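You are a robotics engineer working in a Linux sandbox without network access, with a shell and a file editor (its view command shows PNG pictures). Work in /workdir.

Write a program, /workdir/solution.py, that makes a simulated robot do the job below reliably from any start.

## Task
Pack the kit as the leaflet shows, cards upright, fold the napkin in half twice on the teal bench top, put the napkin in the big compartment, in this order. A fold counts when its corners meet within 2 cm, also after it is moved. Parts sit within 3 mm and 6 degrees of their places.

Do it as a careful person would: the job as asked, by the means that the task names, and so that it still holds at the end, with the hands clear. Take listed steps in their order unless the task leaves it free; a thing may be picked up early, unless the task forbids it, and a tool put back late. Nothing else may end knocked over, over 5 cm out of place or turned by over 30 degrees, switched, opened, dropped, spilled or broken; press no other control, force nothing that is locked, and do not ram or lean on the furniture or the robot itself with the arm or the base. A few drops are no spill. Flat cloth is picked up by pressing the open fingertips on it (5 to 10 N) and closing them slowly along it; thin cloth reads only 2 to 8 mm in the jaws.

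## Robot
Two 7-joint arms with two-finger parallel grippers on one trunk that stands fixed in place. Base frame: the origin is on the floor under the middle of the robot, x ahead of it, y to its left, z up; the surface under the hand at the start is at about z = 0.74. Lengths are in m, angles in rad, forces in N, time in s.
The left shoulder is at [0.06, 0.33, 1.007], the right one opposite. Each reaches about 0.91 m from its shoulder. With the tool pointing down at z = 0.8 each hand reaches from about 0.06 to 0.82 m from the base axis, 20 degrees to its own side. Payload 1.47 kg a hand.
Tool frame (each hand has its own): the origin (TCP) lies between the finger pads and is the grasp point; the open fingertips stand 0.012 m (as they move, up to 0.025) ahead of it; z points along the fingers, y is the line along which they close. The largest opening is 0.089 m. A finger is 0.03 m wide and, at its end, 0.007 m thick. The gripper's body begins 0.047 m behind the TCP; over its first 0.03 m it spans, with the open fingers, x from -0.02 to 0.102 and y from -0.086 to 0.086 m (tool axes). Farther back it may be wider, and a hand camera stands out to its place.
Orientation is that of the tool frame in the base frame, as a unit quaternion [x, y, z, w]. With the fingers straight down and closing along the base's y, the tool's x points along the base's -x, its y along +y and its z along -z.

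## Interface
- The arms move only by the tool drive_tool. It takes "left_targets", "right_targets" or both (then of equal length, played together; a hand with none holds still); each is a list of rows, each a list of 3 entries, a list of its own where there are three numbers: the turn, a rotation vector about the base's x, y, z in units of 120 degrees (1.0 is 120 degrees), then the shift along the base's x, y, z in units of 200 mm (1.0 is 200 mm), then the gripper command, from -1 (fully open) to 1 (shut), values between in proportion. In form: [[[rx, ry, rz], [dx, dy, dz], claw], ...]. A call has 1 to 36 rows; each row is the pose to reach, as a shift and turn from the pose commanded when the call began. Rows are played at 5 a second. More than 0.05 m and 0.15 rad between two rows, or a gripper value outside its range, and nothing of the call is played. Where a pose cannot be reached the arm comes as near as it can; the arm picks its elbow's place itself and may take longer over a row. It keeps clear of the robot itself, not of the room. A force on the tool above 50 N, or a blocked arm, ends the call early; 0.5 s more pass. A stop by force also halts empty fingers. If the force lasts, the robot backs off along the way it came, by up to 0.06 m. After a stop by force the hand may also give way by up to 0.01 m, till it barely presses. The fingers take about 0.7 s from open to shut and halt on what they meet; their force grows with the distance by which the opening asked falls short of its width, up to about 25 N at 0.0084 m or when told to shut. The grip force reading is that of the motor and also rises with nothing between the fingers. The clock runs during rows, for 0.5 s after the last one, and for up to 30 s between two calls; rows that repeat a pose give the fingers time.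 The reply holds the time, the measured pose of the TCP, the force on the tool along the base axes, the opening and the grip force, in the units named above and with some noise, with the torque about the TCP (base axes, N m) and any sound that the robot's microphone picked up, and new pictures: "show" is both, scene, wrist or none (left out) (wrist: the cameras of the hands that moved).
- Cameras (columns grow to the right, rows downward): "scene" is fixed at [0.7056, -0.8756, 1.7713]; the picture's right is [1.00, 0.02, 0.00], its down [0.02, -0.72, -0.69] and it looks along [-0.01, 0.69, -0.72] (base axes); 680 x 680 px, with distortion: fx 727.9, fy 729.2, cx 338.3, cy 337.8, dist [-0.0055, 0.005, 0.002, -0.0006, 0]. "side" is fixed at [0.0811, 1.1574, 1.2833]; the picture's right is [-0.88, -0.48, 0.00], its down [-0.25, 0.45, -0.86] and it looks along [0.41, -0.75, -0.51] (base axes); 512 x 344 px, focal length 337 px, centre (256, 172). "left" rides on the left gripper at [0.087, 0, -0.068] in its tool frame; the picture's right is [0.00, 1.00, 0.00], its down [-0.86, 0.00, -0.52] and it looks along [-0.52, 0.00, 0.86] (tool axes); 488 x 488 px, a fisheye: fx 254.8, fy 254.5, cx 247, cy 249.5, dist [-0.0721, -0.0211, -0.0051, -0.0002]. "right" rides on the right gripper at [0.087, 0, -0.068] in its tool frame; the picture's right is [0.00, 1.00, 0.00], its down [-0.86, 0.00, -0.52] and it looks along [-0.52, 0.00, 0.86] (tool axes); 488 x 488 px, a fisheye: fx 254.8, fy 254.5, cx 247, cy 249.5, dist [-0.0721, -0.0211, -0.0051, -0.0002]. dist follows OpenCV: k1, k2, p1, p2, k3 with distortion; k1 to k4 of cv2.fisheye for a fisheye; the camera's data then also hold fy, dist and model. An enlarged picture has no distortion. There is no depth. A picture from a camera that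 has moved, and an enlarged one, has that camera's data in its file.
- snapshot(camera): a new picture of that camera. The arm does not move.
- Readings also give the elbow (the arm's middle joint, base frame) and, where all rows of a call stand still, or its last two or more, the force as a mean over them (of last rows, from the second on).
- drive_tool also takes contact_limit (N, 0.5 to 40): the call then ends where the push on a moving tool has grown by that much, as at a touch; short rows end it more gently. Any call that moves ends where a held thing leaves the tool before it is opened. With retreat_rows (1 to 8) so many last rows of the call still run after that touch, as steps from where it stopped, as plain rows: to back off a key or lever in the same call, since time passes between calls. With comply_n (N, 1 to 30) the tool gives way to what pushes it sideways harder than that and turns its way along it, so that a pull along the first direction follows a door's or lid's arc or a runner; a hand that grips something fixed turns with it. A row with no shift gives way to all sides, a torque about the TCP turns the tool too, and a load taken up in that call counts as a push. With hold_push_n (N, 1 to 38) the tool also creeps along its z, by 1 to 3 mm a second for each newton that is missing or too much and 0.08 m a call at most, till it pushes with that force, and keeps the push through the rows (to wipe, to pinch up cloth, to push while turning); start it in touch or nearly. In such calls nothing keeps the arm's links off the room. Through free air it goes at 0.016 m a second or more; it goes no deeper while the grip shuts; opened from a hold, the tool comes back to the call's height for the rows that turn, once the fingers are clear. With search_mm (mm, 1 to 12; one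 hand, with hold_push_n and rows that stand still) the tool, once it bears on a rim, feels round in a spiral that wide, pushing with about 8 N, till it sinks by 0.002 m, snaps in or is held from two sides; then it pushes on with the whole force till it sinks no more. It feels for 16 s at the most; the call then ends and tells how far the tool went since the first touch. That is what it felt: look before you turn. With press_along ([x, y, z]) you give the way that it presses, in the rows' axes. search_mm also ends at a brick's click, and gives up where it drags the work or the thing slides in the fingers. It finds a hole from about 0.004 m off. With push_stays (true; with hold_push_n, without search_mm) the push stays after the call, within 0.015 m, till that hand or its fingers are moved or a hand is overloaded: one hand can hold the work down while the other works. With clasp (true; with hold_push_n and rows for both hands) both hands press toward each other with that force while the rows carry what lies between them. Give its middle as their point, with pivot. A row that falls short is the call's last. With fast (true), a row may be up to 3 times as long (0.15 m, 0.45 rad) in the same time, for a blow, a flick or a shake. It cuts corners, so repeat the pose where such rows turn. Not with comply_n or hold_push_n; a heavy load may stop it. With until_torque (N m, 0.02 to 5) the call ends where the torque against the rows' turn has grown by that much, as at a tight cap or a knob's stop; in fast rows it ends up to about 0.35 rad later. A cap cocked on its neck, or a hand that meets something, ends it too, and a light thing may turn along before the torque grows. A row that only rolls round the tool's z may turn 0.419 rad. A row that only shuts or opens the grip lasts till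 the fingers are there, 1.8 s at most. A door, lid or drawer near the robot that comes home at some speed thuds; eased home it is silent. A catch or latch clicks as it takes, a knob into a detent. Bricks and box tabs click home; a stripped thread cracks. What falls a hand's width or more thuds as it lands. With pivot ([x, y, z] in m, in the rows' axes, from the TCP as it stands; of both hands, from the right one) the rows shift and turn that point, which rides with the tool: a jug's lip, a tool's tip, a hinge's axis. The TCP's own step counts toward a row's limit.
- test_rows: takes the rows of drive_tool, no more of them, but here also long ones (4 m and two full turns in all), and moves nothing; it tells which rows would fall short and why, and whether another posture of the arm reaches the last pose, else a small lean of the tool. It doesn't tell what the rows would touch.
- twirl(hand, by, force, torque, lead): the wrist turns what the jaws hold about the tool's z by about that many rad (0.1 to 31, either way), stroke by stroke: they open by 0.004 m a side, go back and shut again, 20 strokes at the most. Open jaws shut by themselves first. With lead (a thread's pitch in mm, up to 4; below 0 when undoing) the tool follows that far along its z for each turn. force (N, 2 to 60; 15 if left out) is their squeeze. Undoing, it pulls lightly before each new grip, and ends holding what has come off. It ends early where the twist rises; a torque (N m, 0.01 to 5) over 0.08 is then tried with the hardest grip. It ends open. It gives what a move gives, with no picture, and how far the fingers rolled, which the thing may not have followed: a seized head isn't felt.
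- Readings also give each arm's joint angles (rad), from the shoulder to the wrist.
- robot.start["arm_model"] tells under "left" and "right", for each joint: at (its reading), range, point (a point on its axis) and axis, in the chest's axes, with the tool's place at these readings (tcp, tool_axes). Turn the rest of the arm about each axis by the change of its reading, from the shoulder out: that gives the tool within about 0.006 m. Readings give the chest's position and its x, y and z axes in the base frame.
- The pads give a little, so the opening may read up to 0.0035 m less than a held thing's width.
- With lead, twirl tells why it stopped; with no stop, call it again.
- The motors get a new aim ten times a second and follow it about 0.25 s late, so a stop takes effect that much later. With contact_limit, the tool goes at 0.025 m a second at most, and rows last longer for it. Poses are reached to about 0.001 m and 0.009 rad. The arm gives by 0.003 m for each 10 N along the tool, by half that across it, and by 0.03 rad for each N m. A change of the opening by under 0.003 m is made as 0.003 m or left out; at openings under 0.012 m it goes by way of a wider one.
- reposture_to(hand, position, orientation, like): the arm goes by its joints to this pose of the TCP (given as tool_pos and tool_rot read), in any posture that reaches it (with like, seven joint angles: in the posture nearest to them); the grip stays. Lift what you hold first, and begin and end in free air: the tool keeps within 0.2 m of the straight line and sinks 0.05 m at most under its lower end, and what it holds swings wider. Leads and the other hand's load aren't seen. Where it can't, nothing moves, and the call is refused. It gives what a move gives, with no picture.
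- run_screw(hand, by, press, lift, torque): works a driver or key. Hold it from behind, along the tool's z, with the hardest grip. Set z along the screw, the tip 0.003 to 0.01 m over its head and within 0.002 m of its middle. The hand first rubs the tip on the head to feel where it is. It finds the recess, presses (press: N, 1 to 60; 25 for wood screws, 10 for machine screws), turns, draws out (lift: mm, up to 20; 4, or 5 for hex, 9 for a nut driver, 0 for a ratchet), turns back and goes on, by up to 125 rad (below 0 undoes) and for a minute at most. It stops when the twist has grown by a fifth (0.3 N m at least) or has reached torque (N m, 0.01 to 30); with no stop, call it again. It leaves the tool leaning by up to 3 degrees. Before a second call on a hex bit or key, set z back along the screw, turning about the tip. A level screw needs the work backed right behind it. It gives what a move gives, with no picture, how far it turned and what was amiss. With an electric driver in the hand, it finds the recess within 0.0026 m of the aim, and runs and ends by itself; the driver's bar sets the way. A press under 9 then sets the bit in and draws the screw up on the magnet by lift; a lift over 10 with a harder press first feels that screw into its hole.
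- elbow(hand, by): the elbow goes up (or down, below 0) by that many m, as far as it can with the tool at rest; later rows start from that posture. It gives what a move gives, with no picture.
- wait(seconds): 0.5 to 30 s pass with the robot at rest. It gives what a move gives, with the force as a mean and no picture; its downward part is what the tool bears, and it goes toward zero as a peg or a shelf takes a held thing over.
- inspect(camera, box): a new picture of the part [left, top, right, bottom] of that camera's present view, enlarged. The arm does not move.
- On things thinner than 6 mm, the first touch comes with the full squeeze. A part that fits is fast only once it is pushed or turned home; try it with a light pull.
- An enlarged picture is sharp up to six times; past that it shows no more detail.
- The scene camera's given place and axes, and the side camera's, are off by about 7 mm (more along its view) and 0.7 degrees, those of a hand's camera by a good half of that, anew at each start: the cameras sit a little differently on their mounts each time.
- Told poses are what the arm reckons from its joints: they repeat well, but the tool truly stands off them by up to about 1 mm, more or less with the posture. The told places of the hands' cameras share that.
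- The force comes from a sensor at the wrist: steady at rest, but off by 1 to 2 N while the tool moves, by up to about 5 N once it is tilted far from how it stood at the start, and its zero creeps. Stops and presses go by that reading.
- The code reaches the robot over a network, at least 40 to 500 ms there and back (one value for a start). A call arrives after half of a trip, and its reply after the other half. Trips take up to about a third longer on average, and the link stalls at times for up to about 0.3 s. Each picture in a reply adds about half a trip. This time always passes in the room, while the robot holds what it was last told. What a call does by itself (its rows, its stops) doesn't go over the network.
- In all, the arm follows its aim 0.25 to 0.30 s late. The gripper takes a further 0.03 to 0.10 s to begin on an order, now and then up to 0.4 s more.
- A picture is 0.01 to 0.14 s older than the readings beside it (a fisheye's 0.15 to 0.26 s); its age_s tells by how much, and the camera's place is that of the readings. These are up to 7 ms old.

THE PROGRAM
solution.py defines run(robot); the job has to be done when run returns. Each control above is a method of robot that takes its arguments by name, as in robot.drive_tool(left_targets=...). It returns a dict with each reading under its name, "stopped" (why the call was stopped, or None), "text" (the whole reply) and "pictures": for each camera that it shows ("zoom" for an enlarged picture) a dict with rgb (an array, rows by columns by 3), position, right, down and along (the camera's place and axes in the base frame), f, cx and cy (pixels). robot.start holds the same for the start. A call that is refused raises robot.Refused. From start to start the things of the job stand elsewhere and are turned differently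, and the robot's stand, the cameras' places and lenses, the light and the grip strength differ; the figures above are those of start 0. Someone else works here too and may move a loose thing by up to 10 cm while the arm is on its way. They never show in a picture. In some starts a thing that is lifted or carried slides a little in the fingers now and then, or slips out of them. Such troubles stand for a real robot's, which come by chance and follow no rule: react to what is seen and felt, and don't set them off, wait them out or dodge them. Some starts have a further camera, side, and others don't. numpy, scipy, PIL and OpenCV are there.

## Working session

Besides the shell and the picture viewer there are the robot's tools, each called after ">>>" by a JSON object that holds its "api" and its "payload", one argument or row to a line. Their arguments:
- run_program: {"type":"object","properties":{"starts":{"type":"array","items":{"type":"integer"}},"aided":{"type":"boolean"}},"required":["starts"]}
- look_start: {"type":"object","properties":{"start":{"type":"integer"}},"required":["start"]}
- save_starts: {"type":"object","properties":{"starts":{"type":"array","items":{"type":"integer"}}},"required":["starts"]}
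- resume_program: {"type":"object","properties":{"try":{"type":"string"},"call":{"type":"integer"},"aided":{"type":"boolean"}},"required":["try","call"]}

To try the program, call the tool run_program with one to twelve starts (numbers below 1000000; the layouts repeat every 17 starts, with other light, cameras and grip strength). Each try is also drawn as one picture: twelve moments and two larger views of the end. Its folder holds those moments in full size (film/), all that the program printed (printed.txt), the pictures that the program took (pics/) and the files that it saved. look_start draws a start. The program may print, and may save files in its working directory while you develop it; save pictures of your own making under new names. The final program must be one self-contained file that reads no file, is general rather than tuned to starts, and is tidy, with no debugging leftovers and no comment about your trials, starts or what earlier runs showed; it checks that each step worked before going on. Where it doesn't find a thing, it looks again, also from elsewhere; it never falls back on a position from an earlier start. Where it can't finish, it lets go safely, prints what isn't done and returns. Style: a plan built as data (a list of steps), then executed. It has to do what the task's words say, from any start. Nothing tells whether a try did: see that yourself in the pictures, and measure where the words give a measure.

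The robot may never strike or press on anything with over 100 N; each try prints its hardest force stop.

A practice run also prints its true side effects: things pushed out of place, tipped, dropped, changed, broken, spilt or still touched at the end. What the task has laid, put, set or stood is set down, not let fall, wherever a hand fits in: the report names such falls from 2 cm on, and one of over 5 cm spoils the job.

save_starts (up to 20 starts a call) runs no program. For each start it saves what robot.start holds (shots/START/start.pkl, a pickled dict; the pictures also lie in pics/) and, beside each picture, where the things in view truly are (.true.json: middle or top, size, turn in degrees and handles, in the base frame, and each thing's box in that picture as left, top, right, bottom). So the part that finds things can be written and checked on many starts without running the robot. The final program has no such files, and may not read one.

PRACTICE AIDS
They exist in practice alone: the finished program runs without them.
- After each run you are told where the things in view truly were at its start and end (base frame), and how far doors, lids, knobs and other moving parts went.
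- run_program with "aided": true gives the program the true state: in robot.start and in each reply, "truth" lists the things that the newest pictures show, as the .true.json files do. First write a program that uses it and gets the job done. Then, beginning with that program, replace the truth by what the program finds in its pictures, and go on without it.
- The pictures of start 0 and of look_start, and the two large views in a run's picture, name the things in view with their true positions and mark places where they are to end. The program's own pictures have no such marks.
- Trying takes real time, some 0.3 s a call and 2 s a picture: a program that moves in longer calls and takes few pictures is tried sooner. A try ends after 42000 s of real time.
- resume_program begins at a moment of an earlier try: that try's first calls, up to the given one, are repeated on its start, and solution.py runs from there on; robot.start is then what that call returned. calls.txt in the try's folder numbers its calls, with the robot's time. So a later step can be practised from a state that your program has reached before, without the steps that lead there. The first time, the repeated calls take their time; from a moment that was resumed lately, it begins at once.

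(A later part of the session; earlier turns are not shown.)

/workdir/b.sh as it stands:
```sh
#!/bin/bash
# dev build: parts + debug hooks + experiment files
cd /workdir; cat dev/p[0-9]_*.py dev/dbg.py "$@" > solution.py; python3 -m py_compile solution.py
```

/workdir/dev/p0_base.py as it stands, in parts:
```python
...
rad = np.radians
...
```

```bash
cd /workdir && cat dev/p7_napkin.py dev/p9_job.py dev/dbg.py dev/pk.py dev/full.py dev/fast.py dev/nap_only.py dev/nx.py; diff dev/old_fold5.py dev/p8_fold.py | head -120
```

```text
# ---------------------------------------------------------------- the napkin

class Cloth:
    """The napkin's outline on the bench."""

    def __init__(self, outline):
        self.outline = outline
        middle, _, angle = cv2.minAreaRect((outline[:, :2] / MM).astype(np.float32))
        self.frame = upright([middle[0] * MM, middle[1] * MM, BENCH], rad(angle))

    def facing(self, angle):
        """Its frame, with x along the side nearest to this heading."""
        return upright(self.frame.p, angle + wrap(self.frame.yaw - angle, np.pi / 2))

    def corners(self, angle):
        """Its corners in that frame's order: back right, front right, front left, back left."""
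        local = self.facing(angle).inv()(self.outline)
        return np.array([self.outline[np.argsort(local @ [x, y, 0])[-2:]].mean(0)
                         for x, y in ((-1, -1), (1, -1), (1, 1), (-1, 1))])

    def sides(self, angle):
        """The lengths of its two sides along the heading, and of the two across it."""
        points = self.corners(angle)
        return norm(points - np.roll(points, -1, 0), axis=1)[[0, 2, 1, 3]].reshape(2, 2)

    def line(self, angle, share, inset):
        """Two points inset from its edges on a line along the heading, at this share of its width from the right."""
        points = self.corners(angle)
        back, front = points[:2] + share * (points[:1:-1] - points[:2])
        frame = upright((back + front) / 2, bearing(front - back))
        x, y, _ = frame.inv()(self.outline).T
        near = (abs(y) < 0.015) & (abs(x) > 0.35 * norm(front - back))
        ends = [np.median(x[near & (x * side > 0)]) if (near & (x * side > 0)).any()
                else side * norm(front - back) / 2 for side in (-1, 1)]
        return frame([[ends[0] + inset, 0, 0], [ends[1] - inset, 0, 0]])

    def lies_in(self, view):
        """Tells if the picture has no bench top inside this outline and no red check just outside it."""
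        chart = Chart([view], self.frame.p - 0.26, self.frame.p + 0.26)
        (tone, seen), = chart.seen(0.003)
        cells = ((self.outline - chart.grid[0, 0])[:, 1::-1] / chart.cell).round().astype(np.int32)
        inside = cv2.fillPoly(np.zeros(seen.shape, np.uint8), [cells], 1)
        seen = seen & (norm(chart.grid - view.eye.p, axis=-1) < 0.35)
        bare = seen & (cv2.erode(inside, np.ones((5, 5))) > 0) & (abs(tone[..., :2]).max(-1) < 0.08)
        red = seen & (cv2.dilate(inside, np.ones((7, 7))) < cv2.dilate(inside, np.ones((15, 15)))) & (tone[..., 0] > 0.7)
        say(' lies', int(bare.sum()), int(red.sum()))
        return bare.sum() + 4 * red.sum() < 60


def find_cloth(view, height=0.002):
    """The outline of the red and white check in one picture, or None."""
    def disc(cells):
        return cv2.getStructuringElement(cv2.MORPH_ELLIPSE, (cells, cells))

    chart = Chart([view], view.eye.p - 0.5, view.eye.p + 0.5, 0.0015)
    (tone, seen), = chart.seen(height)
    plain = seen & (tone[..., 1] > -0.13)
    red = cv2.morphologyEx((plain & (tone[..., 0] > 0.6)).astype(np.uint8), cv2.MORPH_OPEN, disc(3))
    check = cv2.morphologyEx(cv2.morphologyEx(red, cv2.MORPH_CLOSE, disc(25)), cv2.MORPH_OPEN, disc(25))
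    if not check.any():
        return None
    white = np.percentile(tone[..., 0][check > 0], 10)
    cloth = (plain & (tone[..., 0] > 0.6 * white)).astype(np.uint8) & cv2.dilate(check, disc(45)) & cv2.dilate(red, disc(33))
    cloth = cv2.morphologyEx(cv2.morphologyEx(cloth, cv2.MORPH_CLOSE, disc(3)), cv2.MORPH_OPEN, np.ones((3, 3)))
    cells = max(cv2.findContours(cloth, cv2.RETR_EXTERNAL, cv2.CHAIN_APPROX_NONE)[0], key=cv2.contourArea)
    return Cloth(chart.grid[cells[:, 0, 1], cells[:, 0, 0]]) if cv2.contourArea(cells) * chart.cell ** 2 > 0.008 else None


def strip_middle(view):
    """How far aside of the fingers, along the line on which they close, the middle between the cloth's ends lies."""
    frame, tone, ends = upright(view.tcp.p, view.tcp.yaw).at_height(BENCH + 0.003), tones(view), []
    lengths = np.arange(0.16, 0.06, -0.0005)
    for side in (-1, 1):
        lines = [[[x, side * length, 0] for length in lengths] for x in np.linspace(-0.028, -0.01, 7)]
        redness, blueness, _ = sample(tone, view.project(frame(lines))).T
        redness = (redness * (blueness > -0.15)).max(1)
        ends.append(lengths[(redness > 0.25 + np.median(redness[:30]) / 2).argmax()])
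    say('  ends', np.array(ends) * 1000)
    return (ends[1] - ends[0]) / 2 * frame.R[:, 1] * (max(ends) < 0.15)


# ---------------------------------------------------------------- the job

def make_plan(rig, packer, folder):
    """The steps of the job: (what it is, action, its arguments)."""
    return [
        ('raise the arms', rig.wake, ()),
        *[(f'calibrate the {name} camera', packer.calibrate, (name,)) for name in HANDS],
        ('find the parts', packer.survey, ()),
        *[(f'pack the {name}', packer.pack, (name,)) for name in packer.parts],
        ('find the napkin', folder.find, ()),
        ('fold the napkin once', folder.fold_first, ()),
        ('fold the napkin again', folder.fold_second, ()),
        ('put the napkin in the big compartment', folder.stow, ()),
        ('take the hands away', rig.withdraw, ()),
    ]


def carry_out(action, arguments):
    """Does one step, and begins it anew if what it needs has been moved."""
    for _ in range(3):
        try:
            return action(*arguments)
        except Moved:
            continue
    return action(*arguments)


def run(robot):
    rig = Rig(robot)
    packer = Packer(rig)
    plan = make_plan(rig, packer, Folder(rig, packer))
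    for number, (_, action, arguments) in enumerate(plan):
        try:
            carry_out(action, arguments)
        except (Trouble, robot.Refused) as trouble:
            print(f'Stopped: {trouble}. Not done: ' + '; '.join(name for name, _, _ in plan[number:-1]) + '.')
            rig.withdraw()
            return
    print('The kit is packed, and the napkin lies folded in the big compartment.')


# ---- dev only
import pickle
LOG = []
TAG = ['']
_look = Hand.look
def look(self, *a, **k):
    v = _look(self, *a, **k)
    import sys
    LOG.append(dict(rgb=v.rgb, tag=TAG[0] or sys._getframe(1).f_code.co_name, hand=self.name, told=(v.told.p, v.told.R), tcp=(v.tcp.p, v.tcp.R), f=v.f, c=v.c, model=v.model, k=v.k,
                    width=v.width, fix=self.fix.copy(), truth=self.rig.reading.get('truth'), joints=self.read('joint angles'), meas=(self.pose.p, self.pose.R), clock=self.rig.reading.get('clock')))
    return v
Hand.look = look
def dump():
    for k in range(0, len(LOG), 35): pickle.dump(LOG[k:k + 35], open(f'log{k // 35:02d}.pkl', 'wb'))
def things(r): return {t['name']: t for t in (r['truth']['things'] if isinstance(r['truth'], dict) else r['truth'])}
np.set_printoptions(precision=4, suppress=True, linewidth=160)
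TN={'divider':'box divider','garlic bulb':'garlic bulb','salt pot':'salt pot','vinegar bottle':'vinegar bottle','tamper':'wooden tamper','dill jar':'dill seed jar','mustard jar':'mustard seed jar','chilli jar':'chilli flake jar','peppercorn jar':'peppercorn jar','gift card':'gift card','price ticket':'kit price ticket'}
SAID = []
def say(*a):
    f = lambda v: f'{v:.4f}' if isinstance(v, float) and 0 < abs(v) < 0.01 else f'{v:.2f}' if isinstance(v, float) else np.array2string(v, precision=1, floatmode='fixed', separator=',').replace(' ', '') if isinstance(v, np.ndarray) else str(v)
    SAID.append(f'{len(LOG):3d} ' + ' '.join(map(f, a))); open('said.txt', 'w').write('\n'.join(SAID) + '\n')
def probe(pk, part, hand, held):
    r = pk.rig.reading
    if hand is None:
        if 'truth' in r and TN[part.name] in things(r): t = things(r)[TN[part.name]]; say('  true-placed', (np.array(t['centre']) - part.pose([0, 0, part.height / 2])) * 1000, 'tilt', t['tilt'])
        return
    LOG[-1]['held'] = (held.p, held.R); LOG[-1]['part'] = part.name
    if 'truth' in r and TN[part.name] in things(r):
        t = things(r)[TN[part.name]]; c = (hand.pose @ held)([0, 0, part.height / 2])
        say('  true-believed', (np.array(t['centre']) - c) * 1000, 'tilt', t['tilt'])

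def aftermath(pk):
    rig = pk.rig; rig.note(rig.robot.wait(seconds=2))
    for h in rig.hands: h.look()
    r = rig.note(rig.robot.snapshot(camera='scene')); LOG.append(dict(rgb=r['pictures']['scene']['rgb'], tag='scene'))
def C(rig): return np.array(things(rig.reading)['napkin']['own_corners'])
def has(rig): return 'truth' in rig.reading and 'napkin' in things(rig.reading)
def rectify(v, f, w, h, cell=0.0005, z=0.002):
    xs = np.arange(-w / 2, w / 2, cell); ys = np.arange(h / 2, -h / 2, -cell)
    return sample(v.rgb, v.project(f(np.stack([*np.meshgrid(xs, ys), np.full((len(ys), len(xs)), z)], -1))))
def state(rig, tag, along, across=None):
    if not has(rig): return
    c = C(rig); across = -np.cross(UP, along) if across is None else across; ints = lambda v: str((np.array(v) * 1000).round().astype(int).tolist()).replace(' ', '')
    pairs = [norm(c[i] - c[j]) for i in range(4) for j in range(i)]
    if min(pairs) > 0.2: return say(tag, 'open', ints(c[:, :2]))
    if max(pairs) > 0.2:
        a = unit((c[0] + c[3] - c[1] - c[2]) * [1, 1, 0]); b = -UP if tag == 'hang' else np.cross(UP, a)
        return say(tag, 'STRIP lower-top A', ints([(c[3] - c[0]) @ a, (c[3] - c[0]) @ b]), 'B', ints([(c[2] - c[1]) @ a, (c[2] - c[1]) @ b]))
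    d = (c - c[1])[[2, 3, 0]]
    say(tag, 'SQUARE along', ints(d @ along), 'across', ints(d @ across), 'MAX', round(max(pairs) * 1000), things(rig.reading)['napkin']['lies_open'], round(rig.reading['clock']))
def peek(who, tag, what):
    if isinstance(who, Rig):
        if tag in SHOTS:
            h = min(who.hands, key=lambda h: h.pose.p[2] - 0.02 * h.side); TAG[0] = 'p'; h.look(h.pose(corners([0.01, -0.045, -0.01], [0.025, 0.045, 0.045])), pad=5); TAG[0] = ''
        return state(who, tag, -UP if tag == 'hang' else -what, np.cross(UP, what))
    if tag == 'stowed':
        LOG.append(dict(rgb=rectify(what, who.packer.box @ Pose(BAY), 0.24, 0.24), tag='rect')); return state(who.rig, tag, -who.packer.box.R[:, 0])
    f = who.cloth.facing(rad(25)); big = who.cloth.sides(0).max() > 0.2
    LOG.append(dict(rgb=rectify(what, f, 0.38 if big else 0.22, 0.38 if who.cloth.sides(0).min() > 0.2 else 0.22), tag='rect'))
    x = f.R[:, 0]
    if has(who.rig) and not big:
        d = C(who.rig).mean(0) - f.p; x = max([-f.R[:, 0], f.R[:, 1]], key=lambda a: d @ a - np.cross(UP, a) @ d)
    state(who.rig, tag, x)
def aftermath(rig):
    rig.note(rig.robot.wait(seconds=2))
    r = rig.note(rig.robot.snapshot(camera='scene')); LOG.append(dict(rgb=r['pictures']['scene']['rgb'], tag='scene'))
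SKIP = ()
def run(robot):
    rig = Rig(robot); packer = Packer(rig); folder = Folder(rig, packer); failed = False
    try:
        for name, action, arguments in make_plan(rig, packer, folder):
            if name.startswith(SKIP) or failed and name.startswith('pack'): continue
            say('==', name, round(rig.reading['clock']))
            try: carry_out(action, arguments)
            except (Trouble, robot.Refused) as e:
                print('TROUBLE', name, e); say('TROUBLE', e); aftermath(rig); rig.withdraw(); failed = True
                if not name.startswith('pack'): break
            if name.startswith('calibrate'): say('fix', str([(h.fix * 1000).round(3).tolist() for h in rig.hands]), str(packer.box.p.round(4).tolist()), str(round(packer.box.yaw, 4)))
        print(' | '.join(s[4:] for s in SAID if s[4:].startswith(('seen S', 'stowed'))))
    finally: dump()

SHOTS = ('tipped', 'pinched', 'ironed', 'landed')
CAMS = {}
def zoom(rig, point, half=0.16, cam='scene', tag='z'):
    d = rig.robot.snapshot(camera=cam)['pictures'][cam] if cam not in CAMS else CAMS[cam]; CAMS[cam] = d
    v = View(d); px = v.project(np.array(point)); h = half * v.f[0] / norm(np.array(point) - v.eye.p)
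    b = np.clip([px - h, px + h], 0, np.array(d['rgb'].shape[1::-1])).ravel().astype(int).tolist()
    try: r = rig.robot.inspect(camera=cam, box=b); LOG.append(dict(rgb=r['pictures']['zoom']['rgb'], tag=tag))
    except rig.robot.Refused: pass
SHOTS = ()
SKIP = ('pack', 'find the parts')
SHOTS = ('pinched', 'spread')

def run(robot):
    rig, packer = resumed(robot); folder = Folder(rig, packer); folder.size = 0.318
    try:
        view = rig.left.look(); folder.cloth = find_cloth(view); peek(folder, 'seen', view)
        for step in STEPS:
            say('==', step, round(rig.reading['clock']))
            try: carry_out(getattr(folder, step), ())
            except (Trouble, robot.Refused) as e: say('TROUBLE', e); break
    finally:
        dump(); print('\n'.join(s[4:] for s in SAID if 'lies' not in s[:10] and 'ends' not in s[:11] and 'stroke' not in s[:12] and 'UNWIND' not in s))
11c11
<     ramp = [*np.linspace(wide, wide - 0.016, 5), *np.arange(wide - 0.022, max(narrow, 0.0135), -0.006), narrow]
---
>     ramp = [*np.linspace(wide, max(wide - 0.016, narrow, 0.0135), 5), *np.arange(wide - 0.022, max(narrow, 0.0135), -0.006), narrow]
16a17,19
>     for hand in hands:
>         if 0.014 < abs(hand.width - end) < abs(start - end) - 0.003:
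>             stroke(rig, [hand], hand.width, end, 0.9 * force, way)
19c22
< def pinch(rig, hands, opening, force, aside, way=0 * UP):
---
> def pinch(rig, opening, force, aside, way=0 * UP):
21,26c24,29
<     poses = {hand: [hand.pose + share * aside for share in (0, 1, -1, 0.5, -0.5, 0)] for hand in hands}
<     for _ in range(5):
<         stroke(rig, hands, opening, 0, force, way)
<         rig.move({hand: [hand.pose + 0.007 * UP] for hand in hands}, hold=2)
<         say('pinch', [(h.name, h.width, float(h.read('finger_force'))) for h in hands])
<         amiss = [hand for hand in hands if not 0.001 < hand.width < JAM]
---
>     poses = {hand: [hand.pose + share * aside for share in (0, 1, -1, 0.5, -0.5, 1.5, -1.5)] for hand in rig.hands}
>     for tries_left in reversed(range(7)):
>         stroke(rig, rig.hands, opening, 0, force, way)
>         rig.move({hand: [hand.pose + 0.007 * UP] for hand in poses}, hold=2)
>         say('pinch', [(h.name, h.width, float(h.read('finger_force'))) for h in poses])
>         amiss = [hand for hand in poses if not 0.001 < hand.width < (JAM if tries_left else 0.013)]
29,31c32,34
<         rig.move({hand: [hand.pose + -0.003 * UP] for hand in hands})
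<         stroke(rig, hands, 0, opening, 7, way)
<         poses = {hand: left[hand in amiss:] for hand, left in poses.items()}
---
>         rig.move({hand: [hand.pose + -0.003 * UP] for hand in poses})
>         stroke(rig, rig.hands, 0, opening, 7, way)
>         poses = {hand: left[hand in amiss:] or left for hand, left in poses.items()}
36,38c39,41
< def pinch_tall(rig):
<     """Gathers a loop of two layers till its bend stands above the pads, which would else squeeze the inner layer out."""
<     poses = {hand: hand.pose for hand in rig.hands}
---
> def pinch_middle(rig, bias):
>     """Gathers the strip's middle till its bend stands above the pads, which would else squeeze the inner layer out."""
>     poses = {hand: hand.pose + -fingertip(WIDE) * UP for hand in rig.hands}
40,44c43,54
<     for wide, narrow in ((0.05, 0.016), (0.034, 0)):
<         rise = fingertip(wide) - fingertip(WIDE)
<         heights = [0.018] * 4 + [rise + 0.002, rise]
<         rig.play({hand: [pose + z * UP for z in heights] for hand, pose in poses.items()},
<                  {hand: [claw_for(0.016)] + [claw_for(wide)] * 5 for hand in poses})
---
>     for wide, narrow in ((0.05, 0.016), (LAST, 0)):
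>         rig.move({hand: [pose + 0.03 * UP] for hand, pose in poses.items()})
>         rig.grip(rig.hands, wide)
>         for tries_left in (2, 1, 0):
>             rig.move({hand: [pose + 0.03 * UP, pose + fingertip(wide) * UP] for hand, pose in poses.items()}, hold=3)
>             shifts = {hand: strip_middle(hand.look()) + bias for hand in poses}
>             say(' centre', np.array([s @ unit(-bias) for s in shifts.values()]) * 1000)
>             if not tries_left or max(map(norm, shifts.values())) < 0.0015:
>                 break
>             rig.move({hand: [pose + 0.03 * UP] for hand, pose in poses.items()})
>             poses = {hand: pose + shifts[hand] for hand, pose in poses.items()}
>         peek(rig, 'centred', bias)
46a57
>     say(' final', np.array([(strip_middle(hand.look()) + bias) @ unit(-bias) for hand in rig.hands]) * 1000)
180a192,196
>     def spots_across(self, right, left):
>         """Spots for two hands close together, which stand back to back."""
>         yaw = bearing(left - right)
>         return {self.rig.right: (right, yaw + np.pi, -rad(2)), self.rig.left: (left, yaw, 0.0)}
> 
197c213
<         pinch(rig, rig.hands, 0.036, 7.5, 0.003 * self.cloth.facing(0).R[:, 0])
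---
>         pinch(rig, 0.036, 7.5, 0.003 * self.cloth.facing(0).R[:, 0])
209,212c225,226
<         right, left = self.cloth.line(rad(120), 0.5, 0.018) + OFF2 * along
<         yaw = bearing(left - right)
<         self.touch_down({rig.right: (right, yaw + np.pi, -rad(2)), rig.left: (left, yaw, 0.0)}, WIDE, 2)
<         pinch_tall(rig)
---
>         self.touch_down(self.spots_across(*self.cloth.line(rad(120), 0.5, 0.018) + OFF2 * along), WIDE, 2)
>         pinch_middle(rig, OFF2 * along)
215c229
<         hang_and_lay(rig, half - 0.0615, crease, way, (rad(35), rad(30)), 0.085)
---
>         hang_and_lay(rig, half - 0.0445 - LAST / 2, crease, way, (rad(35), rad(30)), 0.085)
220,226d233
<     def turn_to_box(self):
<         """Slides the folded napkin round till its last crease faces the side of the big compartment."""
<         start, goal = self.cloth.facing(0), self.packer.box @ upright([BAY[0], 0.25, 0], -np.pi / 2)
<         self.slide(start.p, start.yaw + rad(45), 4, start, goal)
<         self.see(goal.p, 0.27)
<         self.confirm(goal.yaw, (0.5, 0.5))
< 
228,243c235,250
<         """Draws the napkin crease first over the box's side. One finger pins its corners while the other spreads it out again."""
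<         rig, box = self.rig, self.packer.box
<         point, far = self.cloth.line(box.yaw + np.pi / 2, 0.5, MID3)
<         back, ends = unit(far - point), [tips_at(spot, box.yaw, 0.0, WIDE) for spot in (point, box([BAY[0], -0.03, 0]))]
<         hand = self.hand = max(rig.hands, key=lambda hand: min(map(hand.arm.spare, ends)))
<         rig.other(hand).park()
<         self.touch_down({hand: (point, bearing(back) - np.pi / 2, 0.0)}, WIDE, 4)
<         pinch(rig, [hand], WIDE, 12, 0.004 * back, -back)
<         peek(rig, 'pinched', -back)
<         start = tip_frame(hand)
<         path = [(0.17, 0.066, 30), (0.085, 0.066, 30), (0.008, 0.032, 30), (0.014, 0.019, 22), (0.018, 0.012, 0)]
<         frames = [box @ Pose([BAY[0], y, z], turn([-rad(roll), 0, 0])) for y, z, roll in path]
<         carry_cloth(rig, {hand: start.inv() @ hand.pose}, start, frames, 0.018)
<         peek(rig, 'landed', -box.R[:, 1])
<         stroke(rig, [hand], 0, WIDE, 7, -box.R[:, 1])
<         hand.move(hand.arm.eased(hand.pose + 0.1 * UP))
---
>         """Lifts the napkin by a pleat and lays it in the box, where the rear fingers pin its hems while the front ones spread it out."""
>         rig, box, way = self.rig, self.packer.box, self.cloth.facing(0).R[:, 0]
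>         self.touch_down(self.spots_across(*self.cloth.line(np.pi / 2, MID3, 0.02)), WIDE, 4)
>         pinch(rig, WIDE, 12, 0.004 * way, way)
>         peek(rig, 'pinched', way)
>         last = pair_frame(rig)
>         grips = {hand: last.inv() @ hand.pose for hand in rig.hands}
>         for leg in PATH:
>             frames = [last.at_height(BENCH + 0.1)] * (leg is PATH[0])
```

```bash
cd /workdir && nproc; free -g | head -2; ls runs | tail -20; ls runs/080_start55; for r in 074_start45 074_start47 080_start55 080_start59 080_start60 080_start65 080_start50; do echo $r; grep -E "STRIP|taut|^ *[0-9]+ pinch " runs/$r/said.txt | head -8; done
```

```text
2
               total        used        free      shared  buff/cache   available
Mem:               3           0           3           0           0           3
068_start39
069_start39
070_start39
071_start39
072_start39
073_start39
074_start45
074_start47
074_start50
074_start52
074_start54
076_start47
077_start47
078_start54
079_start54
080_start50
080_start55
080_start59
080_start60
080_start65
calls.txt
film
film.png
log00.pkl
pics
printed.txt
said.txt
solution.py
074_start45
 17 pinch [('left', 0.002, 27.9), ('right', 0.002, 27.7)]
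 17 taut 0.28 2.85
 17 hang STRIP lower-top A [-7,3] B [-9,-4]
 17 laid STRIP lower-top A [-6,-1] B [-4,3]
 19 seen STRIP lower-top A [-5,-1] B [-4,3]
 21 pinched STRIP lower-top A [0,-1] B [-7,0]
 27 pinch [('right', 0.0051, 15.6)]
074_start47
 17 pinch [('left', 0.002, 27.7), ('right', 0.0024, 9.5)]
 17 taut 0.28 2.56
 17 hang STRIP lower-top A [-6,3] B [-8,-1]
 17 laid STRIP lower-top A [-5,-1] B [-4,1]
 19 seen STRIP lower-top A [-5,-1] B [-4,0]
 21 pinched STRIP lower-top A [0,-2] B [-12,-4]
 27 pinch [('left', 0.004, 27.7)]
080_start55
 17 pinch [('left', 0.0019, 27.6), ('right', 0.0019, 27.9)]
 17 taut 0.28 2.66
 17 hang STRIP lower-top A [-6,3] B [-7,1]
 17 laid STRIP lower-top A [-7,0] B [-8,-8]
 19 seen STRIP lower-top A [-7,0] B [-8,-8]
 24 centred STRIP lower-top A [-1,-2] B [-7,-6]
 28 centred STRIP lower-top A [-2,-3] B [-11,-6]
080_start59
 17 pinch [('left', 0.0019, 27.9), ('right', 0.0019, 27.8)]
 17 taut 0.28 2.45
 17 hang STRIP lower-top A [-5,4] B [-6,1]
 17 laid STRIP lower-top A [-6,-1] B [-9,-11]
 19 seen STRIP lower-top A [-7,0] B [-9,-11]
 24 centred STRIP lower-top A [-2,-2] B [-7,-8]
 28 centred STRIP lower-top A [-2,-1] B [-6,-7]
 34 pinch [('left', 0.0055, 20.3), ('right', 0.0072, 16.0)]
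080_start60
 20 pinch [('left', 0.002, 27.9), ('right', 0.002, 27.7)]
 20 taut 0.28 2.66
 20 hang STRIP lower-top A [-4,3] B [-6,0]
 20 laid STRIP lower-top A [-7,0] B [-7,-6]
 22 seen STRIP lower-top A [-6,0] B [-7,-5]
 29 centred STRIP lower-top A [-4,0] B [-12,-5]
 33 centred STRIP lower-top A [-3,-1] B [-12,-5]
 39 pinch [('left', 0.0097, 23.5), ('right', 0.004, 27.5)]
080_start65
 20 pinch [('left', 0.002, 28.2), ('right', 0.002, 27.7)]
 20 taut 0.28 1.91
 20 hang STRIP lower-top A [-5,3] B [-6,0]
 20 laid STRIP lower-top A [-6,-1] B [-7,-8]
 22 seen STRIP lower-top A [-5,-1] B [-7,-6]
 27 centred STRIP lower-top A [-4,0] B [-7,-5]
 29 centred STRIP lower-top A [-1,-2] B [-6,-5]
 35 pinch [('left', 0.0068, 23.7), ('right', 0.0044, 7.5)]
080_start50
 17 pinch [('left', 0.0019, 27.2), ('right', 0.0019, 27.0)]
 17 taut 0.28 2.17
 17 hang STRIP lower-top A [-5,4] B [-6,1]
 17 laid STRIP lower-top A [-6,-1] B [-7,-5]
 19 seen STRIP lower-top A [-6,-1] B [-8,-6]
 24 centred STRIP lower-top A [-5,2] B [-8,-6]
 26 centred STRIP lower-top A [-4,0] B [-9,-6]
 32 pinch [('left', 0.0048, 26.8), ('right', 0.0091, 26.8)]
```

```bash
cd /workdir && diff runs/074_start45/solution.py runs/080_start55/solution.py | grep -v "^[<>] *$" | awk 'length<220' | sed -n 1,60p | cut -c1-200; diff <(sed -n '/^def hang_and_lay/,/^# ---/p;/def fold_first/,/def fold_second/p' runs/074_start45/solution.py) <(sed -n '/^def hang_and_lay/,/^# ---/p;/def fold_first/,/def fold_second/p' runs/080_start55/solution.py)
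```

```text
648c648
< BOX_PATCHES = [(0.03, WOOD, (0.346, 0.236))]
---
> BOX_PATCHES = [(0.03, (*WOOD[:2], (-1.0, 0.9)), (0.346, 0.236))]
701,702c701,703
<     guesses = [pose.nudged(flat([0, 0, yaw])).nudged(flat([-0.007, 0, 0])) for pose, _ in blobs for yaw in (0, np.pi)]
<     for guess in guesses + [last] * bool(last):
---
>     guesses = [pose.nudged(flat([x, y, yaw])).nudged(flat([-0.007, 0, 0]))
>                for pose, _ in blobs for x in (0, -0.015, 0.015) for y in (0, -0.015, 0.015) for yaw in (0, np.pi)]
>     for guess in [last] * bool(last) + guesses:
706a708,709
>         if best[0] > 0.7:
>             break
1359a1363,1375
> def strip_middle(view):
>     """How far aside of the fingers, along the line on which they close, the middle between the cloth's ends lies."""
>     frame, tone, ends = upright(view.tcp.p, view.tcp.yaw).at_height(BENCH + 0.003), tones(view), []
>     lengths = np.arange(0.16, 0.06, -0.0005)
>     for side in (-1, 1):
>         lines = [[[x, side * length, 0] for length in lengths] for x in np.linspace(-0.028, -0.01, 7)]
>         redness, blueness, _ = sample(tone, view.project(frame(lines))).T
>         redness = (redness * (blueness > -0.15)).max(1)
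>         ends.append(lengths[(redness > 0.25 + np.median(redness[:30]) / 2).argmax()])
>     say('  ends', np.array(ends) * 1000)
>     return (ends[1] - ends[0]) / 2 * frame.R[:, 1] * (max(ends) < 0.15)
1368c1384
<     ramp = [*np.linspace(wide, wide - 0.016, 5), *np.arange(wide - 0.022, max(narrow, 0.0135), -0.006), narrow]
---
>     ramp = [*np.linspace(wide, max(wide - 0.016, narrow, 0.0135), 5), *np.arange(wide - 0.022, max(narrow, 0.0135), -0.006), narrow]
1373a1390,1392
>     for hand in hands:
>         if 0.014 < abs(hand.width - end) < abs(start - end) - 0.003:
>             stroke(rig, [hand], hand.width, end, 0.9 * force, way)
1376c1395
< def pinch(rig, hands, opening, force, aside, way=0 * UP):
---
> def pinch(rig, opening, force, aside, way=0 * UP):
1378,1383c1397,1402
<     poses = {hand: [hand.pose + share * aside for share in (0, 1, -1, 0.5, -0.5, 0)] for hand in hands}
<     for _ in range(5):
<         stroke(rig, hands, opening, 0, force, way)
<         rig.move({hand: [hand.pose + 0.007 * UP] for hand in hands}, hold=2)
<         say('pinch', [(h.name, h.width, float(h.read('finger_force'))) for h in hands])
<         amiss = [hand for hand in hands if not 0.001 < hand.width < JAM]
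---
>     poses = {hand: [hand.pose + share * aside for share in (0, 1, -1, 0.5, -0.5, 1.5, -1.5)] for hand in rig.hands}
>     for tries_left in reversed(range(7)):
>         stroke(rig, rig.hands, opening, 0, force, way)
>         rig.move({hand: [hand.pose + 0.007 * UP] for hand in poses}, hold=2)
>         say('pinch', [(h.name, h.width, float(h.read('finger_force'))) for h in poses])
>         amiss = [hand for hand in poses if not 0.001 < hand.width < (JAM if tries_left else 0.013)]
1386,1388c1405,1407
<         rig.move({hand: [hand.pose + -0.003 * UP] for hand in hands})
<         stroke(rig, hands, 0, opening, 7, way)
<         poses = {hand: left[hand in amiss:] for hand, left in poses.items()}
---
>         rig.move({hand: [hand.pose + -0.003 * UP] for hand in poses})
>         stroke(rig, rig.hands, 0, opening, 7, way)
>         poses = {hand: left[hand in amiss:] or left for hand, left in poses.items()}
27c27
<         pinch(rig, rig.hands, 0.036, 7.5, 0.003 * self.cloth.facing(0).R[:, 0])
---
>         pinch(rig, 0.036, 7.5, 0.003 * self.cloth.facing(0).R[:, 0])
```

```bash
cd /workdir && for r in 080_start55 080_start50 080_start60; do echo $r; sed -n '/fold the napkin again/,$p' runs/$r/said.txt | grep -v -E "lies|ends" | cut -c1-150; done; sed -n 60,100p runs/080_start55/calls.txt | cut -c1-160
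```

```text
080_start55
 19 == fold the napkin again 144
 20  stroke None [(0.0166, 0.5, 12.6), (0.0141, 0.2, 11.3)] 202.50
 22  centre [-7.0,-0.5]
 24  centre [1.0,-0.0]
 24 centred STRIP lower-top A [-1,-2] B [-7,-6]
 24  stroke None [(0.016, 3.1, 10.4), (0.016, 1.9, 11.3)] 214.00
 26  centre [-2.5,-1.0]
 28  centre [-0.3,-0.0]
 28 centred STRIP lower-top A [-2,-3] B [-11,-6]
 28  stroke None [(0.0112, 28.1, 15.1), (0.0077, 5.5, 11.2)] 229.40
 30  final [-3.5,-3.3]
 31 pinched SQUARE along [11,-183,-183] across [-5,7,9] MAX 195 0.31 231
 31 hang SQUARE along [11,-2,-2] across [-6,13,14] MAX 35 0.09 236
 31 laid SQUARE along [7,-9,-12] across [-4,13,16] MAX 28 0.21 239
 31  UNWIND left True [-20.0,-27.0,52.0,127.0,18.0,62.0,22.0] [36.0,-16.0,3.0,128.0,-6.0,60.0,42.0]
 33 seen SQUARE along [7,-10,-13] across [-4,12,15] MAX 28 0.25 263
 33 excess [-16.7,-28.4,4.2,16.7]
 33 TROUBLE the napkin does not lie neatly folded
080_start50
 19 == fold the napkin again 163
 20  stroke None [(0.0787, 4.3, 11.3), (0.0156, 0.1, 11.1)] 254.60
 20  stroke None [(0.0845, 3.9, 9.5)] 316.90
 22  centre [-3.0,-2.0]
 24  centre [-0.3,-0.8]
 24 centred STRIP lower-top A [-5,2] B [-8,-6]
 24  stroke None [(0.0151, 0.3, 9.9), (0.0156, 1.1, 11.0)] 330.60
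 26  centre [1.0,-0.8]
 26 centred STRIP lower-top A [-4,0] B [-9,-6]
 26  stroke None [(0.0077, 8.5, 8.7), (0.0077, 7.5, 11.8)] 344.20
 28  final [-0.5,-1.3]
 29 pinched SQUARE along [8,-175,-177] across [-4,-4,-3] MAX 185 0.30 346
 29 hang SQUARE along [14,13,12] across [-9,-5,-2] MAX 20 0.06 351
 29 laid SQUARE along [7,7,4] across [-7,-3,-1] MAX 10 0.19 355
 31 seen SQUARE along [7,7,5] across [-6,-2,0] MAX 9 0.24 376
 31 excess [-10.9,-18.1,8.9,0.0]
 31 == put the napkin in the big compartment 376
 31  UNWIND left True [-37.0,-30.0,52.0,128.0,22.0,69.0,48.0] [21.0,-17.0,2.0,128.0,-3.0,65.0,69.0]
 32  stroke None [(0.0048, 27.0, 13.4), (0.0091, 26.7, 11.7)] 407.60
 32 pinch [('left', 0.0048, 26.8), ('right', 0.0091, 26.8)]
 32  stroke None [(0.0876, 3.1, 6.3), (0.0876, 2.7, 6.9)] 415.40
 32  stroke None [(0.0108, 24.8, 11.5), (0.0101, 26.9, 13.1)] 422.70
 32 pinch [('left', 0.0108, 24.3), ('right', 0.0101, 26.2)]
 32  stroke None [(0.0881, 2.4, 7.0), (0.0876, 3.1, 6.6)] 430.60
 32  stroke None [(0.0103, 26.4, 12.8), (0.0053, 26.6, 12.8)] 437.20
 32 pinch [('left', 0.0103, 25.9), ('right', 0.0048, 26.4)]
 32  stroke None [(0.0881, 3.3, 6.7), (0.0881, 4.2, 7.9)] 445.00
 32  stroke None [(0.0048, 26.3, 11.8), (0.0055, 17.7, 12.5)] 451.70
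 32 pinch [('left', 0.0048, 26.6), ('right', 0.0055, 18.8)]
 33 pinched SQUARE along [0,-2,-4] across [-1,2,5] MAX 8 0.12 453
 33 leg SQUARE along [-1,-4,-5] across [-1,1,3] MAX 6 0.08 461
 33 leg SQUARE along [-3,-5,-7] across [-1,1,3] MAX 10 0.08 462
 33 leg SQUARE along [0,-2,-3] across [-2,0,3] MAX 7 0.07 464
 33  stroke None [(0.0823, 3.5, 6.6), (0.0828, 2.9, 6.8)] 469.70
 34 spread SQUARE along [-1,-2,-3] across [-3,-1,2] MAX 6 0.09 470
 36 seen SQUARE along [1,1,3] across [-1,0,2] MAX 7 0.12 488
 38 stowed SQUARE along [1,1,3] across [-1,0,2] MAX 7 0.12 488
 38 sides [61.8,73.1,166.7,157.2]
 38 == take the hands away 488
080_start60
 22 == fold the napkin again 172
 23  stroke None [(0.0165, 0.3, 10.0), (0.0161, 0.0, 9.9)] 230.20
 25  centre [0.7,3.2]
 27  centre [-0.3,-1.8]
 29  centre [-0.3,2.0]
 29 centred STRIP lower-top A [-4,0] B [-12,-5]
 29  stroke None [(0.0156, 1.0, 11.0), (0.0161, 0.7, 10.6)] 244.90
 31  centre [1.0,-3.8]
 33  centre [0.2,0.2]
 33 centred STRIP lower-top A [-3,-1] B [-12,-5]
 33  stroke None [(0.0073, 3.7, 10.0), (0.0064, 15.1, 12.2)] 261.40
 35  final [-1.5,0.7]
 36 pinched SQUARE along [14,-160,-162] across [-3,13,14] MAX 177 0.33 263
 36 hang SQUARE along [16,13,11] across [-6,6,10] MAX 22 0.08 268
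 36 laid SQUARE along [14,10,7] across [-4,4,7] MAX 15 0.21 272
 36  UNWIND left True [-76.0,13.0,101.0,110.0,-15.0,86.0,75.0] [-6.0,-2.0,25.0,110.0,-4.0,84.0,64.0]
 38 seen SQUARE along [12,9,7] across [-6,3,6] MAX 14 0.26 296
 38 excess [-6.6,-16.4,0.3,5.9]
 38 == put the napkin in the big compartment 296
 39  stroke None [(0.0103, 25.3, 13.7), (0.004, 28.2, 12.4)] 321.80
 39 pinch [('left', 0.0097, 23.5), ('right', 0.004, 27.5)]
 39  stroke None [(0.0876, 3.8, 7.8), (0.0876, 1.6, 4.9)] 329.80
 39  stroke None [(0.0059, 21.4, 11.5), (0.004, 27.5, 11.8)] 337.00
 39 pinch [('left', 0.0059, 21.7), ('right', 0.0035, 27.9)]
 40 pinched SQUARE along [11,9,8] across [-2,6,9] MAX 13 0.12 338
 40 leg SQUARE along [4,-5,-7] across [-2,4,5] MAX 15 0.10 345
 40 leg SQUARE along [10,9,2] across [-1,1,1] MAX 12 0.11 346
 40 leg SQUARE along [12,12,8] across [-3,0,-3] MAX 13 0.12 348
 40  stroke None [(0.0803, 3.0, 7.2), (0.0827, 3.3, 7.2)] 353.40
 41 spread SQUARE along [12,12,5] across [-1,2,0] MAX 13 0.22 353
 43 seen SQUARE along [11,11,1] across [-4,-1,-2] MAX 12 0.22 370
 45 stowed SQUARE along [11,11,1] across [-3,0,-2] MAX 12 0.22 370
 45 sides [131.5,136.0,150.6,151.8]
 45 == take the hands away 370
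60 80.5 s snapshot
61 82.4 s drive_tool
62 83.2 s drive_tool
63 84.8 s drive_tool
64 87.2 s drive_tool
65 88.8 s drive_tool
66 91.1 s drive_tool
67 93.5 s drive_tool
68 94.9 s drive_tool
69 95.7 s drive_tool
70 97.7 s drive_tool
71 99.7 s drive_tool
72 101.3 s drive_tool
73 101.3 s snapshot
74 102.8 s drive_tool
75 108.6 s drive_tool
76 109.8 s drive_tool
77 111.0 s drive_tool
78 112.2 s drive_tool
79 113.4 s drive_tool
80 114.6 s drive_tool
81 115.8 s drive_tool
82 117.0 s drive_tool
83 122.0 s drive_tool
84 126.0 s drive_tool
85 128.1 s drive_tool
86 129.4 s drive_tool
87 130.4 s drive_tool
88 132.0 s drive_tool
89 133.8 s drive_tool
90 135.3 s drive_tool
91 136.9 s drive_tool
92 137.7 s drive_tool
93 139.1 s drive_tool
94 140.1 s drive_tool
95 141.6 s drive_tool
96 143.0 s drive_tool
97 144.5 s drive_tool
98 144.5 s snapshot
99 146.3 s drive_tool
100 147.1 s drive_tool
```

```bash
cd /workdir && for r in 080_start55 080_start50 080_start60 080_start59 080_start65 074_start45 074_start47; do echo -n "$r: "; awk '{d=$2-p; if (d>6.5) printf "%s:%.0f ", $1, d; p=$2} END {print ""}' runs/$r/calls.txt; done; for r in 080_start59 080_start65; do echo $r; sed -n '/fold the napkin again/,$p' runs/$r/said.txt | grep -v -E "lies|ends|UNWIND|leg|centred" | cut -c1-150; done
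```

```text
080_start55: 113:35 133:9 
080_start50: 75:10 113:68 114:62 130:9 186:8 
080_start60: 90:11 127:36 151:10 197:7 
080_start59: 113:30 133:10 174:7 
080_start65: 90:9 184:8 
074_start45: 75:9 113:8 117:9 
074_start47: 75:19 113:8 117:9 146:7 164:7 
080_start59
 19 == fold the napkin again 146
 20  stroke None [(0.0161, 0.2, 11.6), (0.0163, 0.8, 10.2)] 199.40
 22  centre [-2.5,-0.0]
 24  centre [0.5,0.2]
 24  stroke None [(0.0163, 1.0, 15.1), (0.0161, 0.8, 10.6)] 211.70
 26  centre [-0.3,-1.5]
 28  centre [0.2,1.0]
 28  stroke None [(0.0043, 28.2, 8.7), (0.0101, 27.9, 11.6)] 227.80
 30  final [1.0,5.7]
 31 pinched SQUARE along [8,-169,-170] across [-6,8,10] MAX 178 0.30 229
 31 hang SQUARE along [20,18,18] across [-13,1,2] MAX 25 0.08 234
 31 laid SQUARE along [13,11,10] across [-9,4,6] MAX 16 0.21 238
 33 seen SQUARE along [11,9,9] across [-10,3,5] MAX 16 0.25 262
 33 excess [-12.5,-14.5,6.7,-2.8]
 33 == put the napkin in the big compartment 262
 34  stroke None [(0.0055, 20.8, 11.6), (0.0077, 16.4, 12.1)] 288.00
 34 pinch [('left', 0.0055, 20.3), ('right', 0.0072, 16.0)]
 35 pinched SQUARE along [12,9,9] across [-6,7,9] MAX 15 0.13 289
 35  stroke None [(0.0821, 2.7, 6.0), (0.0828, 2.0, 6.2)] 304.80
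 36 spread SQUARE along [11,10,10] across [-5,7,8] MAX 14 0.23 305
 38 seen SQUARE along [10,10,10] across [-6,6,8] MAX 15 0.23 322
 40 stowed SQUARE along [11,9,9] across [-5,7,9] MAX 15 0.23 322
 40 sides [136.2,137.3,153.7,157.3]
 40 == take the hands away 322
080_start65
 22 == fold the napkin again 201
 23  stroke None [(0.0128, 0.0, 9.4), (0.0152, 2.4, 12.1)] 234.30
 25  centre [-0.5,2.0]
 27  centre [0.5,0.5]
 27  stroke None [(0.0148, 1.0, 9.3), (0.0144, 1.8, 11.7)] 250.30
 29  centre [-0.8,-0.0]
 29  stroke None [(0.004, 28.0, 10.3), (0.0104, 26.6, 10.6)] 262.00
 31  final [-0.0,2.7]
 32 pinched SQUARE along [9,-165,-165] across [-5,5,7] MAX 174 0.31 264
 32 hang SQUARE along [21,20,22] across [-9,1,1] MAX 32 0.09 270
 32 laid SQUARE along [14,11,9] across [-9,2,5] MAX 17 0.21 274
 34 seen SQUARE along [13,11,10] across [-11,1,4] MAX 17 0.25 302
 34 excess [-3.0,-14.9,1.6,2.7]
 34 == put the napkin in the big compartment 302
 35  stroke None [(0.0072, 24.5, 12.4), (0.0048, 8.5, 11.7)] 332.40
 35 pinch [('left', 0.0068, 23.7), ('right', 0.0044, 7.5)]
 36 pinched SQUARE along [9,9,4] across [-5,5,9] MAX 15 0.13 334
 36  stroke None [(0.0824, 2.7, 8.0), (0.082, 2.6, 7.2)] 351.70
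 37 spread SQUARE along [13,12,8] across [-6,2,4] MAX 14 0.23 352
 39 seen SQUARE along [11,11,8] across [-7,1,3] MAX 13 0.24 374
 41 stowed SQUARE along [12,11,8] across [-6,2,4] MAX 13 0.24 374
 41 sides [152.1,137.6,153.2,158.4]
 41 == take the hands away 374
```

```bash
cd /workdir && diff runs/074_start45/solution.py runs/080_start55/solution.py | grep -E "^[0-9]" | tr '\n' ' '; echo; diff <(sed -n '/^def let_go/,/^def hang_and_lay/p' runs/074_start45/solution.py) <(sed -n '/^def let_go/,/^def hang_and_lay/p' runs/080_start55/solution.py); for r in 066_start39 066_start41 074_start52 074_start54; do grep -E "seen STRIP" runs/$r/said.txt; done; for r in 078_start54 079_start54; do  awk '{d=$2-p; if (d>6.5) printf "%s:%.0f ", $1, d; p=$2} END {print ""}' runs/$r/calls.txt; grep -E "seen STRIP" runs/$r/said.txt; done; ls -la --time-style=full-iso runs | tail -16 | cut -c30-; cat runs/080_start55/printed.txt | head -20
```

```text
648c648 701,702c701,703 706a708,709 1359a1363,1375 1368c1384 1373a1390,1392 1376c1395 1378,1383c1397,1402 1386,1388c1405,1407 1393,1395c1412,1414 1397,1401c1416,1427 1403a1430 1537a1565,1569 1554c1586 1566,1569c1598,1599 1572c1602 1577,1583d1606 1585,1600c1608,1623 1604c1627 1607c1630,1632 1622d1646 1664c1688,1689 1704c1729 1707c1732 1741c1766 
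 77 seen STRIP lower-top A [-6,0] B [-4,0]
 83 seen STRIP lower-top A [-6,0] B [-6,-7]
 22 seen STRIP lower-top A [-4,0] B [-4,0]
 23 seen STRIP lower-top A [-7,0] B [-6,-2]
95:10 133:14 210:9 
  2 seen STRIP lower-top A [-7,0] B [-6,-2]
95:10 133:58 155:10 
  2 seen STRIP lower-top A [-7,0] B [-6,-2]
96 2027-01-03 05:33:17.396030972 +0000 072_start39
96 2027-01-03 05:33:17.500030967 +0000 073_start39
96 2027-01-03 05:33:18.204030936 +0000 074_start45
96 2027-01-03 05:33:17.884030950 +0000 074_start47
96 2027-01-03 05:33:17.632030961 +0000 074_start50
96 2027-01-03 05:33:18.568030919 +0000 074_start52
96 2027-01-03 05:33:19.072030897 +0000 074_start54
96 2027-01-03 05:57:35.075965509 +0000 076_start47
96 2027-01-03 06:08:42.591935532 +0000 077_start47
96 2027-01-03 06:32:27.179871555 +0000 078_start54
96 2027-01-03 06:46:00.547835028 +0000 079_start54
96 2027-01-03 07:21:19.451739870 +0000 080_start50
96 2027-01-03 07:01:56.179792111 +0000 080_start55
96 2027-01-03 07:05:46.267781778 +0000 080_start59
96 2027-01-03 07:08:43.859773803 +0000 080_start60
96 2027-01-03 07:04:14.935785880 +0000 080_start65
TROUBLE fold the napkin again the napkin does not lie neatly folded
seen STRIP lower-top A [-7,0] B [-8,-8] | seen SQUARE along [7,-10,-13] across [-4,12,15] MAX 28 0.25 263
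```

```bash
cd /workdir && for r in 080_start55 080_start50 080_start60 080_start59 080_start65; do grep -B2 " final" runs/$r/said.txt | tr '\n' ' '; echo; done
cat > dev/e10.py <<'EOF'

def run(robot):
    claw, out = 1.0, []
    t = robot.start['clock']
    for kind, vals in (('x', (0, 0.0003, 0.0006, 0.0011, 0.0016, 0.0022, 0.003)), ('rz', (0.002, 0.005, 0.011, 0.021))):
        for v in vals:
            v *= claw
            r = robot.drive_tool(left_targets=[[[0, 0, v / rad(120) * (kind == 'rz')], [v / 0.2 * (kind == 'x'), 0, 0], claw * 0.9]])
            out.append(f'{kind}{abs(v)}:{r["clock"] - t:.1f}'); t = r['clock']; claw = -claw
    print(' '.join(out))
EOF
./b.sh dev/e10.py
```

```text
 29   ends [97.5,96.5]  30   ends [92.0,93.5]  30  final [-3.5,-3.3] 
 27   ends [94.5,87.5]  28   ends [85.0,90.5]  28  final [-0.5,-1.3] 
 34   ends [98.0,93.0]  35   ends [107.5,117.0]  35  final [-1.5,0.7] 
 29   ends [96.0,86.0]  30   ends [85.0,104.5]  30  final [1.0,5.7] 
 30   ends [95.0,87.0]  31   ends [92.0,105.5]  31  final [-0.0,2.7] 
```

>>> {"api": "run_program", "payload": {
  "starts": [0],
  "aided": true
}}

```text
start 0: the program ran to its end; ended at 15 s after 11 calls; force stops 0; side effects: none; picture: runs/081_start0/film.png
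truly, at the start (base frame, m): gift box middle [0.646, 0.064, 0.758], turned -89.0 degrees; dill seed jar middle [0.852, -0.324, 0.773], turned 113.0 degrees; mustard seed jar middle [0.646, -0.213, 0.773], turned -30.0 degrees; chilli flake jar middle [0.744, -0.319, 0.773], turned -59.0 degrees; peppercorn jar middle [0.513, -0.295, 0.773], turned 111.0 degrees; garlic bulb middle [0.748, -0.182, 0.766], turned 120.0 degrees; salt pot middle [0.579, -0.267, 0.769], turned -10.0 degrees; vinegar bottle middle [0.74, -0.253, 0.793], turned 151.0 degrees; wooden tamper middle [0.379, -0.115, 0.785], turned -33.0 degrees; box divider middle [0.63, -0.123, 0.767], turned 0.0 degrees; gift card middle [0.8, -0.122, 0.773], turned 0.0 degrees; kit price ticket middle [0.899, -0.119, 0.769], turned -76.0 degrees; napkin middle [0.617, 0.405, 0.742], its own corners [[0.417, 0.49, 0.741], [0.532, 0.207, 0.741], [0.819, 0.317, 0.741], [0.699, 0.609, 0.741]], 93% lying open; teal bench top top [0.663, 0.19, 0.74], turned -90.0 degrees; big compartment top [0.59, 0.063, 0.746], turned -89.0 degrees; cup tread middle [0.538, -0.71, 0.746], turned -90.0 degrees
truly, at the end (base frame, m): gift box middle [0.646, 0.064, 0.758], turned -89.0 degrees; dill seed jar middle [0.852, -0.324, 0.773], turned 113.0 degrees; mustard seed jar middle [0.646, -0.213, 0.773], turned -30.0 degrees; chilli flake jar middle [0.744, -0.319, 0.773], turned -59.0 degrees; peppercorn jar middle [0.513, -0.295, 0.773], turned 111.0 degrees; garlic bulb middle [0.748, -0.182, 0.766], turned 120.0 degrees; salt pot middle [0.579, -0.267, 0.769], turned -10.0 degrees; vinegar bottle middle [0.74, -0.253, 0.793], turned 151.0 degrees; wooden tamper middle [0.379, -0.115, 0.785], turned -33.0 degrees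; box divider middle [0.63, -0.123, 0.767], turned 0.0 degrees; gift card middle [0.8, -0.122, 0.773], turned 0.0 degrees; kit price ticket middle [0.899, -0.119, 0.769], turned -76.0 degrees; napkin middle [0.617, 0.405, 0.742], its own corners [[0.417, 0.49, 0.741], [0.532, 0.207, 0.741], [0.819, 0.317, 0.741], [0.699, 0.609, 0.741]], 93% lying open; teal bench top top [0.663, 0.19, 0.74], turned -90.0 degrees; big compartment top [0.59, 0.063, 0.746], turned -89.0 degrees; cup tread middle [0.538, -0.71, 0.746], turned -90.0 degrees
x0.0:1.5 x0.0003:1.5 x0.0006:1.5 x0.0011:1.4 x0.0016:1.5 x0.0022:0.9 x0.003:1.5 rz0.002:0.8 rz0.005:1.5 rz0.011:1.4 rz0.021:1.5
```

```bash
cd /workdir && cat > dev/e10.py <<'EOF'

def run(robot):
    out = []
    t = robot.start['clock']
    for kind, vals in (('x', (0, 0.0003, 0.0006, 0.0011, 0.0016, 0.0022, 0.003, 0.005, 0.011)), ('rz', (0.005, 0.011, 0.021, 0.05))):
        for v in vals:
            r = robot.drive_tool(left_targets=[[[0, 0, k * v / rad(120) * (kind == 'rz')], [k * v / 0.2 * (kind == 'x'), 0, 0], 0.7 * (-1) ** (k + 1)] for k in (1, 2, 3, 4)])
            out.append(f'{kind}{abs(v)}:{r["clock"] - t:.1f}'); t = r['clock']
    print(' '.join(out))
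EOF
./b.sh dev/e10.py
```

```text
(no output)
```

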